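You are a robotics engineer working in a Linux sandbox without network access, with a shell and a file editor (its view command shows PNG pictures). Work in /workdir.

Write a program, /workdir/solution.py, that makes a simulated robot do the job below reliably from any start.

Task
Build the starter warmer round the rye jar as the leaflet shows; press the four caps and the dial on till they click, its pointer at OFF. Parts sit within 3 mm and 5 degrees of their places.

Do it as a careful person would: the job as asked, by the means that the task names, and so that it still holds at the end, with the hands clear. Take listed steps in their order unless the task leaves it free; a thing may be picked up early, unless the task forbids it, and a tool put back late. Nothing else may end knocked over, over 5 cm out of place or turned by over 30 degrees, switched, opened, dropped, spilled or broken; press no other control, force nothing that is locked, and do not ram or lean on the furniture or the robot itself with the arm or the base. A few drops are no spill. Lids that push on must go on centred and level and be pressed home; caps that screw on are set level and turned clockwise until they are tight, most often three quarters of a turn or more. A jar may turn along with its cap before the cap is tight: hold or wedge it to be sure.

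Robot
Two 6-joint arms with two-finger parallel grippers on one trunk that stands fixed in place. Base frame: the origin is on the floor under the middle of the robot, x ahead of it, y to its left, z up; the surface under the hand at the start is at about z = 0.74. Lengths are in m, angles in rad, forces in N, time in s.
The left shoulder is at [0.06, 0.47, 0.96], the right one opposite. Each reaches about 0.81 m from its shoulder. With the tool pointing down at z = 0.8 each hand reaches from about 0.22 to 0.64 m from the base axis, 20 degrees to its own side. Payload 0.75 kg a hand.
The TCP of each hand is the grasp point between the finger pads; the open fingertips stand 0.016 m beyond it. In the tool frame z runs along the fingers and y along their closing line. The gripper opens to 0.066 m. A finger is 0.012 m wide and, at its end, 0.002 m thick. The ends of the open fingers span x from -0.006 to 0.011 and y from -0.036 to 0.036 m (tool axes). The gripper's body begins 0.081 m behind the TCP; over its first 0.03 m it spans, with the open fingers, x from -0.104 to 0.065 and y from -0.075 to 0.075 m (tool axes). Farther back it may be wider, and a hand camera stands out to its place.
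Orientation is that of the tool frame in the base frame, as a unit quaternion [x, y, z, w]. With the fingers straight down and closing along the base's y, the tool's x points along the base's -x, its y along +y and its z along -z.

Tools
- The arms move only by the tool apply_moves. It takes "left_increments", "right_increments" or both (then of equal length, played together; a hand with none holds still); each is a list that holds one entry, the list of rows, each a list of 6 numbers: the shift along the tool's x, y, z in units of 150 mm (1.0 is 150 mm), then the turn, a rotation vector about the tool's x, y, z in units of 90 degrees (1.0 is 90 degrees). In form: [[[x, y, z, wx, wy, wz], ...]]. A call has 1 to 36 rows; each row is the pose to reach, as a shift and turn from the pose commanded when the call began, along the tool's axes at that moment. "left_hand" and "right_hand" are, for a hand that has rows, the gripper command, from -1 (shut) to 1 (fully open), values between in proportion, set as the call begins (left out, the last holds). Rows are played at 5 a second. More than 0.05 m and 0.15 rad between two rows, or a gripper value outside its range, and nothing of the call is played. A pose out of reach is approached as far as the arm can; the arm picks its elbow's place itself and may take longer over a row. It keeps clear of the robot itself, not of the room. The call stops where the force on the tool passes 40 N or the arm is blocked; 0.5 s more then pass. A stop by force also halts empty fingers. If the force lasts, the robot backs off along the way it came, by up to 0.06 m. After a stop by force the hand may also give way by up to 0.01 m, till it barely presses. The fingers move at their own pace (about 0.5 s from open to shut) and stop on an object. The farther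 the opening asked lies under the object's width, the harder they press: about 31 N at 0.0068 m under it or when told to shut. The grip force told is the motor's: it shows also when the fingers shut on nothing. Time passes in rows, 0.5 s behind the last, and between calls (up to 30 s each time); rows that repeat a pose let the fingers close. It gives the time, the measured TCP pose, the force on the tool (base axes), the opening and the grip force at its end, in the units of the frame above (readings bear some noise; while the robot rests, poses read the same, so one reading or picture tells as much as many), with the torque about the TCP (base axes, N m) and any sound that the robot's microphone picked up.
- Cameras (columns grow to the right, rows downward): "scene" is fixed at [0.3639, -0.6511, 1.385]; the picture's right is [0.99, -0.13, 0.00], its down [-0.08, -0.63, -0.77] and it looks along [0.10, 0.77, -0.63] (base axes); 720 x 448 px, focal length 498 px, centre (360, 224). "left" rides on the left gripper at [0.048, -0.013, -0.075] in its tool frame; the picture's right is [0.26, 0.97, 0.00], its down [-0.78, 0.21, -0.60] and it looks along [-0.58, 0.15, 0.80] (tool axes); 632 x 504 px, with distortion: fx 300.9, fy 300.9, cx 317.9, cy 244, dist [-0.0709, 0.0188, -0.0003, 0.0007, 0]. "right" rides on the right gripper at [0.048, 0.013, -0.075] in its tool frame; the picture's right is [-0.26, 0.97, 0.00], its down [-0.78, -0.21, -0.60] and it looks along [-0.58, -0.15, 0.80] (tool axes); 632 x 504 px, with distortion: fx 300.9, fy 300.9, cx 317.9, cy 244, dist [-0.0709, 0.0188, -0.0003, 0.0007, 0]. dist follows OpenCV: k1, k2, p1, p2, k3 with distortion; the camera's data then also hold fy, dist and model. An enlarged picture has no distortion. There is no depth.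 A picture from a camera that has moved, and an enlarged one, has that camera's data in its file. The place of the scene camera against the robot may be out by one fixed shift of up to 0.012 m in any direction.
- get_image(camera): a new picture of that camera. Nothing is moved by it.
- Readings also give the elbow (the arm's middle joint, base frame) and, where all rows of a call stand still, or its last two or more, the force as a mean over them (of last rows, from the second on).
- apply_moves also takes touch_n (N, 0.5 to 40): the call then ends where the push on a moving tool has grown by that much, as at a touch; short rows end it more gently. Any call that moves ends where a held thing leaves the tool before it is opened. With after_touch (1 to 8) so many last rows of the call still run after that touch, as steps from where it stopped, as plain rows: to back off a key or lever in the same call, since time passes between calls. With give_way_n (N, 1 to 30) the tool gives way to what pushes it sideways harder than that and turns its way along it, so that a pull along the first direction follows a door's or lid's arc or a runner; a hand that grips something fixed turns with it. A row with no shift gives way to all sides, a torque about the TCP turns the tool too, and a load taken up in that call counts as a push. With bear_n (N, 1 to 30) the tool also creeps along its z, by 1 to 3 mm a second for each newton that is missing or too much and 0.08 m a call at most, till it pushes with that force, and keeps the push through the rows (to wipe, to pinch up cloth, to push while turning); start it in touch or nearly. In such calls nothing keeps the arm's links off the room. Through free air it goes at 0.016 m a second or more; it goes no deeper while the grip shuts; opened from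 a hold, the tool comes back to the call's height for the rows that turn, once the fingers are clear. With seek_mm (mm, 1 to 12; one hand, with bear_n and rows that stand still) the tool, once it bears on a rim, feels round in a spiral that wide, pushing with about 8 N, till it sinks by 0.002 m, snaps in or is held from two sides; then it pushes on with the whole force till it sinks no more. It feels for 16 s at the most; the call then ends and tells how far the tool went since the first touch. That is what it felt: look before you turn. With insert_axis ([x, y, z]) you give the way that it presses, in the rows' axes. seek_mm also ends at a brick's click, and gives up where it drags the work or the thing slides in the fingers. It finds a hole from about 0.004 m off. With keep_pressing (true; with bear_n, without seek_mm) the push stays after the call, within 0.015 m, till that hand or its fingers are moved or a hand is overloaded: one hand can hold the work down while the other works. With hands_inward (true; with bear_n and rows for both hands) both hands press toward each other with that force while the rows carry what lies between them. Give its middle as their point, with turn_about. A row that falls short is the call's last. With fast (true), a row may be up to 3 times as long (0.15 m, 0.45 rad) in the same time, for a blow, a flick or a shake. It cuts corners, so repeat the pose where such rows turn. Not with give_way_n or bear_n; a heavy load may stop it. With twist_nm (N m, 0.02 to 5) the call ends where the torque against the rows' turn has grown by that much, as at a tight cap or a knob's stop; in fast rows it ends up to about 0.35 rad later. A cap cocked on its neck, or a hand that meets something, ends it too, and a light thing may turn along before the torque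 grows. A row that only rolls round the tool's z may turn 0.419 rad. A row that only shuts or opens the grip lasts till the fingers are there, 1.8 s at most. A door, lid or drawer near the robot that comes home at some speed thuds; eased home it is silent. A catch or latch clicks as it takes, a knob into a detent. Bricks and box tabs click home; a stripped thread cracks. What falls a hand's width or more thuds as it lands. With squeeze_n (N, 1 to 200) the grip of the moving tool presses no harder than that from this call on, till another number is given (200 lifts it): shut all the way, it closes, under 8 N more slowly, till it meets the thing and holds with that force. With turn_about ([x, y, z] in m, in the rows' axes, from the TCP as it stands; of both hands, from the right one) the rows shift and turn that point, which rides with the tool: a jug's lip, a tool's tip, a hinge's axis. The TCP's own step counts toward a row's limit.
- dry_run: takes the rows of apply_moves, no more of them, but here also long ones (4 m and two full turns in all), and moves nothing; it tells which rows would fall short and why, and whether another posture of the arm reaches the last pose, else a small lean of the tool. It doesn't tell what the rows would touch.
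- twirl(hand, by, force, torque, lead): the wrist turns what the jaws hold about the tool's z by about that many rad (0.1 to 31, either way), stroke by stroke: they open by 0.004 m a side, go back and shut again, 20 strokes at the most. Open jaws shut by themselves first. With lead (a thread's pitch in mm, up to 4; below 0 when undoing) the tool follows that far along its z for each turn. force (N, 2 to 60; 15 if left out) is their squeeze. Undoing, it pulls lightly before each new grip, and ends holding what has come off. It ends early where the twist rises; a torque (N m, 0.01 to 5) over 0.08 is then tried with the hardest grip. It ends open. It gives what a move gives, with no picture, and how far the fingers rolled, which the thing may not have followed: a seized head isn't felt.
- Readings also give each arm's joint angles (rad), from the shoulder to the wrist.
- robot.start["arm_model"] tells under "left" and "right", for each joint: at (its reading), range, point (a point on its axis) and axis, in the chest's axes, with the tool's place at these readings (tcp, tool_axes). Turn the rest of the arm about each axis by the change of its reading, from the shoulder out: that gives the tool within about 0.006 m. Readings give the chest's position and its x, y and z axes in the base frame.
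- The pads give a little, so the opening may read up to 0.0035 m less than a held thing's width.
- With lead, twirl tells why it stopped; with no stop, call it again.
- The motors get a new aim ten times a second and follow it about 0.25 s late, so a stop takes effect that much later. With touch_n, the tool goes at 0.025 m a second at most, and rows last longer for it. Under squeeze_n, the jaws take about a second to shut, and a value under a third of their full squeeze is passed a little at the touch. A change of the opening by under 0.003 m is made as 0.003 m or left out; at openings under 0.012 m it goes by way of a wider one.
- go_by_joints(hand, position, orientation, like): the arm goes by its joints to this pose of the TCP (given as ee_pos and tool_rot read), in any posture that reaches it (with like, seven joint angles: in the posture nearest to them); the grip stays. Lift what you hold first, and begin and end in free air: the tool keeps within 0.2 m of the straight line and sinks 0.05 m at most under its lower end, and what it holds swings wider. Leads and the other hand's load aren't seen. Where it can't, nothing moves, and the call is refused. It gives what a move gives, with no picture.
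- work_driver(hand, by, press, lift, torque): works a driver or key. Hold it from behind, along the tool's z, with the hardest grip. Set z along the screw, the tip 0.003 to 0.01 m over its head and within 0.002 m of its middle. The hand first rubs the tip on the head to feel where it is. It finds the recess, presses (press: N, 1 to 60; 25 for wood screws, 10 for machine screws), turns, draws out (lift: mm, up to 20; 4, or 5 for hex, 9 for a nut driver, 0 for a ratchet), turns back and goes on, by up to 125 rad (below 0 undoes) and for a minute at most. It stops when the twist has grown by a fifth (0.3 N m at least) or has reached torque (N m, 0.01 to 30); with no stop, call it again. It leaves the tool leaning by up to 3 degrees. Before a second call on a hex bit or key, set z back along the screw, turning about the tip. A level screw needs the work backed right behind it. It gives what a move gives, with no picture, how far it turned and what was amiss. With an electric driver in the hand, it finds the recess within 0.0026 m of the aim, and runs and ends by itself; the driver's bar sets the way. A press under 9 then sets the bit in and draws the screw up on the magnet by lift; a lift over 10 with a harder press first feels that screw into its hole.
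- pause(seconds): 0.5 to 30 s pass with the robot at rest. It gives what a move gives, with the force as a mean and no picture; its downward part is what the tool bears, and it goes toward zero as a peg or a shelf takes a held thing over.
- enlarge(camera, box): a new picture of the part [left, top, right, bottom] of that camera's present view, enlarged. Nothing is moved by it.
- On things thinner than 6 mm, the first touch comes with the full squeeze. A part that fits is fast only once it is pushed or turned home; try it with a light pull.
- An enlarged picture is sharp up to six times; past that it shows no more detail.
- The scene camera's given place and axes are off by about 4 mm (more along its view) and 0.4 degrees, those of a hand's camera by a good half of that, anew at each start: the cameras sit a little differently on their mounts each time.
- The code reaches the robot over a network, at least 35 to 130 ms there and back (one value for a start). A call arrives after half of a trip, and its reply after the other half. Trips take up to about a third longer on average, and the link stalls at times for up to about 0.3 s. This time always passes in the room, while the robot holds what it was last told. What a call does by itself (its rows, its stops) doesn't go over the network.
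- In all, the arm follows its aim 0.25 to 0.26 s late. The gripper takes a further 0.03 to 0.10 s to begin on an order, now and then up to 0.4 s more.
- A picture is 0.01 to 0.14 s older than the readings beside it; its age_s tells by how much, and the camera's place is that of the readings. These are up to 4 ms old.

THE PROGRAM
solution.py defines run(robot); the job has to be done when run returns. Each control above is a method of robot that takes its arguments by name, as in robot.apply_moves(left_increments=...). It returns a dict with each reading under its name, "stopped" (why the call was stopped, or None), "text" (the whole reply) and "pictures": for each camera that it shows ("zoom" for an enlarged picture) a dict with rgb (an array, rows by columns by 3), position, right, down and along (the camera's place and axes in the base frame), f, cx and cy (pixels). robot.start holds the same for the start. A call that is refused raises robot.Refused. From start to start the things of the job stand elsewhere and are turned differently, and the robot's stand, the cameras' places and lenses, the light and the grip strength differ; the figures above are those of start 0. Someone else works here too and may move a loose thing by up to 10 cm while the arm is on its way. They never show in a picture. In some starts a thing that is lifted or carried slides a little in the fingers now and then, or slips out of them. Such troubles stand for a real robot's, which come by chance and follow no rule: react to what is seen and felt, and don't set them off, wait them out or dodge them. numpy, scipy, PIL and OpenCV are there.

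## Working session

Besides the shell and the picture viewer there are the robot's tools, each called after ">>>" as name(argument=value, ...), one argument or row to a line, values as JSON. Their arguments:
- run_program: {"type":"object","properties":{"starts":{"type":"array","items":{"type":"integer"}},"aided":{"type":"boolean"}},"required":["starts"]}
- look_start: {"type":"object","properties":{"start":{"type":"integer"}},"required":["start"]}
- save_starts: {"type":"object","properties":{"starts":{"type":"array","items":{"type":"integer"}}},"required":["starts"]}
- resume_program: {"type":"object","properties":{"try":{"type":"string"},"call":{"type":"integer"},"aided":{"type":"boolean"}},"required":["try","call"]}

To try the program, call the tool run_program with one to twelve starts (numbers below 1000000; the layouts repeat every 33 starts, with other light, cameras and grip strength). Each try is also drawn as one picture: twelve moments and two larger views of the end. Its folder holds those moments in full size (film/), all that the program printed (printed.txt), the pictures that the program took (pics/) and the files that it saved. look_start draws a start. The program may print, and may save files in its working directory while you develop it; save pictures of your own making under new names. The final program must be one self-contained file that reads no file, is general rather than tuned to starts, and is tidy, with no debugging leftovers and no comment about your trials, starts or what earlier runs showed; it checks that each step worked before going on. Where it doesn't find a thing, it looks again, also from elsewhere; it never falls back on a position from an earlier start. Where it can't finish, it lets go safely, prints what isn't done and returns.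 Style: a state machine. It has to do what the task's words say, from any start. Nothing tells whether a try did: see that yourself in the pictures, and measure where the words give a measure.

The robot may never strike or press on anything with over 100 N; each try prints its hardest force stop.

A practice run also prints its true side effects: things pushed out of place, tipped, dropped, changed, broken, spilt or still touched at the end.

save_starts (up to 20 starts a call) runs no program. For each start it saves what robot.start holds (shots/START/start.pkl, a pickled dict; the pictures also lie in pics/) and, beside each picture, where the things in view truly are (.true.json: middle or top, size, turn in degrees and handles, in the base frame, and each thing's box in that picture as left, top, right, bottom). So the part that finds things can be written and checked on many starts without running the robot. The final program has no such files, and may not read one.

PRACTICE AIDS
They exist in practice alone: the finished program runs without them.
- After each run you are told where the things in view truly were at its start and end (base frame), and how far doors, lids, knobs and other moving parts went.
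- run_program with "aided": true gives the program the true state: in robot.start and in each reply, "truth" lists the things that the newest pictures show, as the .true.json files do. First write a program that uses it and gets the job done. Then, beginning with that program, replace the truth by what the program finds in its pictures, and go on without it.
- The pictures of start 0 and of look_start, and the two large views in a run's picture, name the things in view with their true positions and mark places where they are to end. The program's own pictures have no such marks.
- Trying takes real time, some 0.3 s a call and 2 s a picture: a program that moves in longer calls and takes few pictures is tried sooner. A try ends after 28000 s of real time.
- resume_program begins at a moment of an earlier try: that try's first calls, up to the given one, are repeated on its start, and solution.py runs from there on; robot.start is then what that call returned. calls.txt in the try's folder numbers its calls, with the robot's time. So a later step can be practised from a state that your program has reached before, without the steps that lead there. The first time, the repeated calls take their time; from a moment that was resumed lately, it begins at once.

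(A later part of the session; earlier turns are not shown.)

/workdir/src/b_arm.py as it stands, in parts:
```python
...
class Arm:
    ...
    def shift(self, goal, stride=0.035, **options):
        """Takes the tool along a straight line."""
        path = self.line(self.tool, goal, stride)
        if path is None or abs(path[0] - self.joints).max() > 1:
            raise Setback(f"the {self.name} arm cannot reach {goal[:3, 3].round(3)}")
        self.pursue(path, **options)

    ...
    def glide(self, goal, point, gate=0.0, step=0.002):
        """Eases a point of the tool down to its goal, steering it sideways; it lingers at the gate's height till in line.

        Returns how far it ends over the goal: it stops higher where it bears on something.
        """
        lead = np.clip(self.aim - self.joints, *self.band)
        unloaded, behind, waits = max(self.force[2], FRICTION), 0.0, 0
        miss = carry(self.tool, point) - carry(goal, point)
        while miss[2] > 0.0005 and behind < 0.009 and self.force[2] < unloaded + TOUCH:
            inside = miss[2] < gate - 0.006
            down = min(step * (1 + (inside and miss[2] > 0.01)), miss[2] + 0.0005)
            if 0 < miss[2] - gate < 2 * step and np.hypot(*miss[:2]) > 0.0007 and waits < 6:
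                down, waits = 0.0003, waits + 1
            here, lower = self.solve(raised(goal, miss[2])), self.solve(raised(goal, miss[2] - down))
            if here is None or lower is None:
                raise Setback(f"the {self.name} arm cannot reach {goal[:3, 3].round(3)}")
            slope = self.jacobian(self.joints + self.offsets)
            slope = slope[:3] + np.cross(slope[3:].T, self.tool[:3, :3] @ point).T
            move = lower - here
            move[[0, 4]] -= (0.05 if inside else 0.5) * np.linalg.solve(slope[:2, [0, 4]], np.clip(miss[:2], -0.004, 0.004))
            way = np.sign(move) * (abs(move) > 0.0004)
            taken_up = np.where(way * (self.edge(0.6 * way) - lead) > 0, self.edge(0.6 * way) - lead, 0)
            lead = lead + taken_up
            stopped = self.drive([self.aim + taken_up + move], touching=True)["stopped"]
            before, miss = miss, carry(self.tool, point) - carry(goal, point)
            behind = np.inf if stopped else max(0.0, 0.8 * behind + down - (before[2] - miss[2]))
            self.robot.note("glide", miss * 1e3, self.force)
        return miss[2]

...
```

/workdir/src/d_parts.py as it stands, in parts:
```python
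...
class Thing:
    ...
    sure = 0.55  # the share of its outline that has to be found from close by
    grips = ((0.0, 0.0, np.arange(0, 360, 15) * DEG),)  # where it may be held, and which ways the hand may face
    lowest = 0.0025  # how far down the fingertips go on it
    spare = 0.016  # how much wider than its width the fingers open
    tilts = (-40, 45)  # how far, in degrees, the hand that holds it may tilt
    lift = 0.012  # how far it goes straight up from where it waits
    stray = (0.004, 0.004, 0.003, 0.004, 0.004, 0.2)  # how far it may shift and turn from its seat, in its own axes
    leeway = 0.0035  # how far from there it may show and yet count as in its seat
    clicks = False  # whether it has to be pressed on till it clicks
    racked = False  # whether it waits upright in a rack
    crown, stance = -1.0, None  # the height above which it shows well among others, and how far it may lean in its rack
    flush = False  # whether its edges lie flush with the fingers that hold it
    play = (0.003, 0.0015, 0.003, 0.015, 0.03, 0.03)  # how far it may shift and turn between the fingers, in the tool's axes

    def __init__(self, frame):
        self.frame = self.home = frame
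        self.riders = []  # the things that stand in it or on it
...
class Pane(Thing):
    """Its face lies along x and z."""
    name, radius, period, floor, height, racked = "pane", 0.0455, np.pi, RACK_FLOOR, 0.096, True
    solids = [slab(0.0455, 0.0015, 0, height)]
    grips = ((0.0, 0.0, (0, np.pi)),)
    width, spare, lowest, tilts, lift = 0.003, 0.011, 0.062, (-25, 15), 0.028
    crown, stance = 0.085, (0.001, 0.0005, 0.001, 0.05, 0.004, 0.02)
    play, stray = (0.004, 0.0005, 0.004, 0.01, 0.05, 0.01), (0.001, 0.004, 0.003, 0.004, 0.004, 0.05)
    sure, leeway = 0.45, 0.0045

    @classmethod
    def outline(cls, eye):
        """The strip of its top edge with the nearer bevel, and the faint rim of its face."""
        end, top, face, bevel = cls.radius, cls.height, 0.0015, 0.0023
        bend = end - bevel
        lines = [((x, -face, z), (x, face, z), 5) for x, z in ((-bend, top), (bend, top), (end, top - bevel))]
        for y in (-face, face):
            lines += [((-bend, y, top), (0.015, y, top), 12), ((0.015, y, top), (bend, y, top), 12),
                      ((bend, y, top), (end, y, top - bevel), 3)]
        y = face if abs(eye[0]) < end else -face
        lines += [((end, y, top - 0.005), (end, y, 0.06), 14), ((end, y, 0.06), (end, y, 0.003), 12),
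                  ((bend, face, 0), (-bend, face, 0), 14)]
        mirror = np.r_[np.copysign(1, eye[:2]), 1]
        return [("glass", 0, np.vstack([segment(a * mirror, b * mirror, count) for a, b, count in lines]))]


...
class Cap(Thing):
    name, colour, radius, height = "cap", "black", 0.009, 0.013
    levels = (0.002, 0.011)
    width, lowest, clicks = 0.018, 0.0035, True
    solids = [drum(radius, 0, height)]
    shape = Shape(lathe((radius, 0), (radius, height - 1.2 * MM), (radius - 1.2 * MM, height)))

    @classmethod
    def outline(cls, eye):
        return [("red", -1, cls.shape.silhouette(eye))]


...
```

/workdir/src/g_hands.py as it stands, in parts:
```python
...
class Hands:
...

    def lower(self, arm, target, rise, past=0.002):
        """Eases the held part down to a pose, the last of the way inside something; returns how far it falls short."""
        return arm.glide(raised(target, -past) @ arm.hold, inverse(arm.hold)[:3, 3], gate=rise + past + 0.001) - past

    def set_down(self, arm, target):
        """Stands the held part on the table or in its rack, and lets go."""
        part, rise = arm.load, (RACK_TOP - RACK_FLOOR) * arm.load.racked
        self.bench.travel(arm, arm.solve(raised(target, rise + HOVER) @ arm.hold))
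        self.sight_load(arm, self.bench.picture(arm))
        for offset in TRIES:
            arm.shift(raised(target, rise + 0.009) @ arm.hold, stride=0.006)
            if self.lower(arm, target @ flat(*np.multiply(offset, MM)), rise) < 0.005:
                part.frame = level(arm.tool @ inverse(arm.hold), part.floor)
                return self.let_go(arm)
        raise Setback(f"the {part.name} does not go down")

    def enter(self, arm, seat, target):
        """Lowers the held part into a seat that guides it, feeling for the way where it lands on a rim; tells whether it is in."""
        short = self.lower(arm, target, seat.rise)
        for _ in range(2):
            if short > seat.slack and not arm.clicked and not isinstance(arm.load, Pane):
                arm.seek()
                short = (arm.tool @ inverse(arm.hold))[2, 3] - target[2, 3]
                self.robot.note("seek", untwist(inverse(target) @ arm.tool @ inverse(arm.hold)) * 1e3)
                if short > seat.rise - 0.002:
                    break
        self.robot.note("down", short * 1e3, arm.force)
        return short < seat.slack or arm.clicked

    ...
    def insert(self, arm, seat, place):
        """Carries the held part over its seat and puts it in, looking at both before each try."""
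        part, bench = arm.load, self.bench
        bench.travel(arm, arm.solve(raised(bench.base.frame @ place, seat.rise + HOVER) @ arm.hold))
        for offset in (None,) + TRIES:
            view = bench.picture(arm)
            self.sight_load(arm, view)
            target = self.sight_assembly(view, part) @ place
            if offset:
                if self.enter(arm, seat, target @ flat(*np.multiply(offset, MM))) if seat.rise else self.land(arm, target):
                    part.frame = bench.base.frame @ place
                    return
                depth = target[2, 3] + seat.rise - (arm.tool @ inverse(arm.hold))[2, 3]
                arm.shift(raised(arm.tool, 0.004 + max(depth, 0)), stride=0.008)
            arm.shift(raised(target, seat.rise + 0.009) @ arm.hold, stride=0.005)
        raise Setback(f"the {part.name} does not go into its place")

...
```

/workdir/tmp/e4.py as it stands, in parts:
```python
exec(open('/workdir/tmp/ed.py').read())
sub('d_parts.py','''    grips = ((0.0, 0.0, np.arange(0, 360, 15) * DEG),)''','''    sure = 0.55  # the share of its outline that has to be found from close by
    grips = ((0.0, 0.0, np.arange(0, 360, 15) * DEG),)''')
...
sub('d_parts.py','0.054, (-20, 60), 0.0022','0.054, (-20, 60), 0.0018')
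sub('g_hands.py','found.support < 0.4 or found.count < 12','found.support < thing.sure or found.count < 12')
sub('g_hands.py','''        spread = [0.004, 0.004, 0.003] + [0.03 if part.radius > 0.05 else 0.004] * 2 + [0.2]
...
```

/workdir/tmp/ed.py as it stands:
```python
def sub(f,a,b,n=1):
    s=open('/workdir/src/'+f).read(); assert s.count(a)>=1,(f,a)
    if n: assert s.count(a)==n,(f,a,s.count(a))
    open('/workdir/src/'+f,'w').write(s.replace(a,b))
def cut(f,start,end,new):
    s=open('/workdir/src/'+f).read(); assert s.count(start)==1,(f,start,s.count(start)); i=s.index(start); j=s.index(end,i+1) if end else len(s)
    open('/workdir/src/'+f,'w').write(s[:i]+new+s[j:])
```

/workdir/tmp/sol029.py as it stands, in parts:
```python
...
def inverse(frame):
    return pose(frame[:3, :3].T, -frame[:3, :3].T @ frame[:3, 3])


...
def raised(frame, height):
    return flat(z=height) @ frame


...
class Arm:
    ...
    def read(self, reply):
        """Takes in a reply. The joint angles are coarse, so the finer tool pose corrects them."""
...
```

```bash
cd /workdir && cat > tmp/t1.py <<'EOF'
exec(open('/workdir/lab.py').read())
for run,c,a in (('031_start19',224,'right'),('031_start8',797,'right'),('024_start4',92,'left')):
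    log=pickle.load(open(f'runs/{run}/log.pkl','rb'))
    for i in range(c-2,c+1):
        l=log[i];rows=np.array(l[1][a+'_increments'][0])
        print(run,i,l[2]['time_s'],np.array(l[2][a+'_ee_pos'])*1e3,l[2][a+'_opening'],len(rows))
    R=Rotation.from_quat(log[c-1][2][a+'_tool_rot']).as_matrix()
    print((rows[:9,:3]*150@R.T).round().tolist())
EOF
python3 tmp/t1.py; cat runs/031_start*/trace.txt | awk '/^pick|^reseat/{k=$2} k=="cap" && /down|bear|seek|snap|^push/{printf "%s |", $0} k=="cap" && /^@/{print ""}' | sed 's/  */ /g; s/\[[0-9]* [0-9.]*s\]//g; s/the \(left\|right\) tool went since the first touch://; s/| stopped in row[^|]*//' | grep . | cut -c1-220
```

```text
031_start19 222 375.8 [ 599.9 -282.8  814.9] 0.0531 4
031_start19 223 376.8 [ 597.5 -283.4  818.6] 0.0531 2
031_start19 224 379.3 [ 532.5 -124.6  872.7] 0.0 14
[[-1.0, -0.0, 22.0], [-1.0, -0.0, 22.0], [-13.0, 40.0, 23.0], [-28.0, 80.0, 25.0], [-46.0, 118.0, 27.0], [-68.0, 155.0, 29.0], [-92.0, 191.0, 31.0], [-118.0, 224.0, 34.0], [-148.0, 256.0, 36.0]]
031_start8 795 950.0 [ 421.9 -325.8  754.9] 0.021 4
031_start8 796 951.0 [ 421.1 -325.4  765.2] 0.021 2
031_start8 797 953.2 [ 421.1 -326.3  848.8] 0.0 20
[[3.0, 1.0, 26.0], [3.0, 1.0, 51.0], [3.0, 1.0, 76.0], [3.0, 0.0, 101.0], [3.0, 0.0, 126.0], [2.0, 0.0, 151.0], [2.0, 0.0, 151.0], [10.0, 33.0, 153.0], [14.0, 68.0, 153.0]]
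024_start4 90 175.2 [273.6 114.9 760. ] 0.0568 4
024_start4 91 176.3 [272.1 116.8 768.8] 0.0568 2
024_start4 92 178.5 [269.  117.4 875.1] 0.0 22
[[-1.0, -0.0, 24.0], [-1.0, -1.0, 49.0], [-1.0, -1.0, 74.0], [-2.0, -2.0, 99.0], [-2.0, -2.0, 124.0], [-2.0, -2.0, 124.0], [34.0, 4.0, 124.0], [70.0, 14.0, 124.0], [106.0, 28.0, 123.0]]
 down 1.6 [3. 3.7 8.3] |  heard: snap | bear 10 [ 4.6 6. 17.3] [ 0.2 -1.3 -1.2] |
 down 0.4 [ 4.9 7.4 11.4] |  heard: snap | bear 10 [-2.4 -1.9 15.3] [-2. -3.1 -1. ] |
 down -1.0 [-0.8 -1.3 8.3] |  heard: snap | bear 10 [ 3.7 5.8 19.8] [-0.5 -0.6 -1.2] |
 down -0.8 [4.5 7.5 8.8] |  heard: snap | bear 10 [1.3 2.8 9.1] [-2. -3.6 -0.9] |
 down -0.7 [2.3 3.8 7.8] |  heard: snap | bear 10 [ 1.8 1.8 17. ] [-1.2 -1.9 -1.4] |
 down -0.7 [1. 2.6 8.2] |  heard: snap | bear 10 [ 1.1 3.3 14.9] [ 0.1 -1.1 -1.4] |
   [-0.003, 0.0011, -0.0064] | seek [-2.6 0.1 -0.9 -6.9 -0. -1.1] | down -0.9 [ 3.9 -3.1 -0.4] | bear 10 [ 6.2 -6.9 13.3] [ 0.1 1.4 -0.5] | bear 15 [ 9.4 -5.9 17.6] [-0.1 2.9 -0.9] |push cap left tilt 20 cost 2.4 [0.405 
 down -0.2 [2.6 6.3 9.3] |  heard: snap | bear 10 [ 1.6 6.3 15.9] [-1.3 -3.2 -0.9] |
 down 1.9 [ 4.5 4.6 10.1] |  heard: snap | bear 10 [ 3.2 3.1 15.7] [-0.9 -1. -0.9] |
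 down -1.2 [2.7 4.7 8.1] | bear 10 [-2.6 -6. 11.8] [-1.2 -1.4 -0.3] |  heard: snap | bear 15 [ 0.8 -0.4 15.7] [-0.9 -1. -1.5] |
   [-0.0012, -0.0026, -0.0057] | seek [ 1.6 -0.2 1.5 9.2 10.8 4.9] | down 1.5 [ 2.3 3.9 -0.3] | bear 10 [-0.8 0.6 14.6] [-2.2 -3.7 -1.9] | bear 15 [-1.5 -4.5 18. ] [-4.5 -7.1 -6.3] |
 down 1.8 [ 5.2 6.2 13.3] |  heard: snap | bear 10 [ 3. 3.7 17.4] [-0.2 -1.3 -1. ] |
 down -1.6 [ 2.3 -3. 9.2] |  heard: snap | bear 10 [ 5. -3.7 18.6] [-1.6 1.5 -1.1] |
 down 0.2 [1. 3.5 9.9] |  heard: snap | bear 10 [ 0. -1.2 16.9] [-0. -0.6 -1.2] |
 down -1.7 [ 1.4 -1.3 7.6] |  heard: snap | bear 10 [ 2.1 -4.9 18. ] [-0.3 1.8 -1. ] |
 down 2.1 [3. 2.8 8.1] |  heard: snap | bear 10 [-2. -1.8 13.1] [-0.8 -1.7 -1. ] |
 down -1.4 [1.2 3.1 9.9] |  heard: snap | bear 10 [ 1.3 2.3 17.1] [ 0.6 -0.7 -1.1] |
 down 1.1 [5.2 8.7 9.5] | bear 10 [ 2.7 5.3 13.6] [-1.7 -2.7 -0.2] |  heard: snap | bear 15 [ 6.3 10.9 18.5] [-2.5 -4.5 -1. ] |
 down -0.2 [3. 6.2 7.6] |  heard: snap | bear 10 [ 2.1 4.4 14.1] [-0.4 -2.4 -1. ] |
 down 2.7 [0.7 0.1 8.6] | bear 10 [ 2.7 4.4 15.3] [-0.6 -1.5 -0.3] |  heard: snap | bear 15 [ 0.7 0.8 19.5] [-0.4 -2.7 -1.2] |
 down -1.1 [1.1 1.2 7.9] |  heard: snap | bear 10 [-1.5 0.8 11. ] [-0.8 -1.9 -1.2] |
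 down 0.5 [2.5 4.6 8.8] |  heard: snap | bear 10 [ 2.9 3.7 16.4] [-1.6 -3. -1.5] |
 down -0.3 [-1.4 -2.7 7.8] |  heard: snap | bear 10 [ 0.8 -0.9 12.8] [-1.6 -1.4 -1.2] |
 down -0.4 [ 2.8 4.9 12.3] |  heard: snap | bear 10 [-2.2 -2.9 11.7] [-1.5 -2.6 -0.8] |
 down -1.0 [ 2.7 5.8 12. ] | bear 10 [-3. -5. 13.7] [-0.1 -0.4 0. ] |  heard: snap | bear 15 [ 1.9 2.6 20.2] [-0.2 -0.7 -1.1] |
 down 0.6 [4.5 7.7 8.4] |  heard: snap | bear 10 [ 5.3 9.2 14.9] [-1.6 -3.3 -1.1] |
 down 0.4 [2.3 6.9 8.9] |  heard: snap | bear 10 [ 0.1 0.1 16.4] [-0.9 -2.9 -1.1] |
 down -1.4 [5. 6.3 8.8] |  heard: snap | bear 10 [ 3.1 5.3 12.3] [-1. -2. -1.4] |
 down -2.1 [2.2 4.4 6.5] |  heard: snap | bear 10 [ 1.7 2.3 13.9] [-0.9 -0.9 -1.2] |
 down 0.1 [ 3. 4.4 10. ] |  heard: snap | bear 10 [ 4.3 5.5 13.9] [-2.6 -2.8 -1.3] |
 down -0.4 [2.3 5. 8.8] |  heard: snap | bear 10 [ 0.2 1. 17. ] [-0.8 -2.1 -1.1] |
 down -1.3 [4.3 4.9 8.4] |  heard: snap | bear 10 [ 2.6 5.7 16.4] [-0.9 -1.2 -1. ] |
   [-0.0001, -0.0058, -0.0066] | seek [ 2.5 -7.8 -0.2 -15.7 -13. 6.3] | down -0.2 [ 3.2 -2.6 1.7] | bear 10 [ 4.3 -2.5 14.3] [-2. 1.1 -1.1] |  heard: snap | bear 15 [ 4.6 -2.4 18.6] [-2.8 3.3 -1.4] |
 down 0.2 [1.1 3.2 8. ] |  heard: snap | bear 10 [ 3.1 6.6 19.7] [-0.7 -1. -1.4] |
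 down 0.0 [-1.2 -1. 8.4] |  heard: snap | bear 10 [-2.7 -4.2 11.8] [-0.8 -2.2 -0.9] |
 down -0.1 [ 3.5 -2.7 9.5] |  heard: snap | bear 10 [ 5.8 -3.7 17.9] [-0.8 0.2 -1.5] |
 down -2.4 [0.5 1.9 2.1] |  heard: snap | bear 10 [ 4. 6.9 16.4] [-1.1 -1.2 -1.6] |
 down 0.1 [ 2.1 -1.6 9.7] |  heard: snap | bear 10 [ 3.3 -3.4 19.4] [-0.5 0.3 -1.1] |
 down -0.6 [0.9 5.6 9.1] |  heard: snap | bear 10 [ 1.2 4.6 15.7] [-1.3 -2.1 -1.2] |
```

```bash
cd /workdir && show(){ grep -B$2 -A$3 "$4" runs/031_start$1/trace.txt | grep -v "^@.*choose" | sed 's/  */ /g' | cut -c1-$5; }; show 5 9 7 "^Setback: the base" 250; echo; grep -m1 -B9 -A3 "hardest at" runs/031_start5/trace.txt | sed 's/  */ /g' | cut -c1-300; echo;  show 5 2 4 "^Setback: the cap" 150; show 6 2 4 "^Setback: the cap" 150 | grep -v glide; show 8 2 4 "^Setback: the cap" 150 | grep -v glide
```

```text
 grip [-0.4 -0.5 -2.8 12.9 -9.8 -6.1] 9.700000000000001
 drag [ 9. -2.3 0. 0. 0. -3.4] 1.0 [8.9 5. 1.1] 9.700000000000001
@275 376s arrange
drag base right tilt 20 [0.395 0.056] -> [0.385 0.06 ] -0
 sight base [ 0.2 -0.3 -0.7 -0. -0.9 -7.1] 1.0 79
 glide 0.8,-3.5,11/1 -1.1,-0.9,10/2 -0.9,-1.0,8/1 -1.0,-0.9,7/1 -0.2,0.1,8/1 -0.4,0.1,6/2 -0.7,-0.1,3/2 -0.4,-0.1,3/5 -0.2,-0.0,2/5 0.1,-0.0,2/9
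 sight base [ 0. 0.2 -1.5 1.3 0.8 0.1] 0.98 51
 [291 390.0s] stopped in row 1 (right hand): the force on the tool passed its limit at 40 N (the readings are from after the stop); the commanded pose is now the measured one
 grip [ -0.9 -0. -3. 10.3 -10.5 -13.5] 16.5
Setback: the base is not between the fingers.
@291 390s recover
@296 400s arrange
drag base left tilt -0 [0.395 0.055] -> [0.382 0.061] 6
 sight base [ 0. 0. -0.5 -0.2 -0.4 1.7] 0.96 45
 glide -0.7,0.5,10/0 -0.9,0.6,10/1 -0.9,0.6,10/0 -0.1,-0.2,10/1 0.4,-0.7,10/2 -0.2,0.2,9/2 0.3,-0.5,8/2 0.4,-0.2,6/2 0.7,-0.7,5/2 0.4,-0.7,2/2 -0.3,0.2,-0/2
 sight base [-0.2 0.2 -0.6 -0.3 -0.1 -0. ] 1.0 27
 grip [ 0.1 -0. 0.1 5.9 -4.7 0.6] 9.700000000000001


pick cap right tilt 15 cost 1.9 [ 0.429 -0.181] -> [0.435 0.013] -58
 sight cap [0. 0. 0. 0. 0. 0.] 0.0 0
Setback: the cap is not where it was.
@943 1108s recover
pick cap right tilt 15 cost 1.9 [ 0.464 -0.259] -> [0.435 0.013] -43
 sight cap [ 1.1 2.2 -2.9 -0.2 -0. 8.6] 1.0 60
 sight cap [ 1.3 1.6 0.8 0. 0.1 -2.9] 0.0 0
Setback: the cap is not where it was.
@119 201s recover
@127 210s arrange
pick cap right tilt -0 cost 0.7 [0.326 0.007] -> [ 0.308 -0.156] -15
 sight cap [ 1.1 1.3 -2.3 0.1 -0.6 0.2] 0.95 57
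 sight cap [-0.1 0.1 0.2 0.2 -0.3 -0.8] 0.0 0
Setback: the cap is not where it was.
@121 216s recover
@130 230s arrange
pick cap left tilt -20 cost 2.3 [0.264 0.171] -> [0.232 0.204] 30
 sight cap [ 0.4 0.8 -1.9 2. -1.3 2.8] 0.98 59
```

```bash
cd /workdir && cat > tmp/e5.py <<'EOF'
exec(open('/workdir/tmp/ed.py').read())
sub('b_arm.py','''            down = min(step * (1 + (inside and miss[2] > 0.01)), miss[2] + 0.0005)
''','''            pace = 0.5 if gate and abs(miss[2] - gate) < 0.003 else 1 + (inside and miss[2] > 0.01)
            down = min(step * pace, miss[2] + 0.0005)
''')
sub('d_parts.py','''    clicks = False  # whether''','''    sturdy = True  # whether it stays put in the fingers while it is felt into its seat
    clicks = False  # whether''')
sub('d_parts.py','''    sure, leeway = 0.45, 0.0045
''','''    sure, leeway, sturdy = 0.45, 0.0045, False
''')
sub('d_parts.py','''    width, lowest, clicks = 0.018, 0.0035, True
''','''    width, lowest, sturdy, clicks = 0.018, 0.0035, False, True
''')
sub('g_hands.py','not arm.clicked and not isinstance(arm.load, Pane):','not arm.clicked and arm.load.sturdy:')
sub('g_hands.py','''    def lower(self, arm, target, rise, past=0.002):''','''    def poise(self, arm, rim):
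        """Brings the held part in line with a pose, a little above it."""
        height = max((arm.tool @ inverse(arm.hold))[2, 3] - rim[2, 3], 0.014)
        arm.shift(raised(rim, height) @ arm.hold, stride=0.005)
        arm.glide(raised(rim, 0.008) @ arm.hold, inverse(arm.hold)[:3, 3])

    def lower(self, arm, target, rise, past=0.002):''')
sub('g_hands.py','''            arm.shift(raised(target, rise + 0.009) @ arm.hold, stride=0.006)
''','''            self.poise(arm, raised(target, rise))
''')
sub('g_hands.py','''            arm.shift(raised(target, seat.rise + 0.009) @ arm.hold, stride=0.005)
''','''            self.poise(arm, raised(target, seat.rise))
''')
EOF
python3 tmp/e5.py; python3 build.py exp/r_job.py; sed -i 's/^LIMIT=4/LIMIT=6/' exp/r_job.py; python3 build.py exp/r_job.py
```

```text
2265 lines
2265 lines
```

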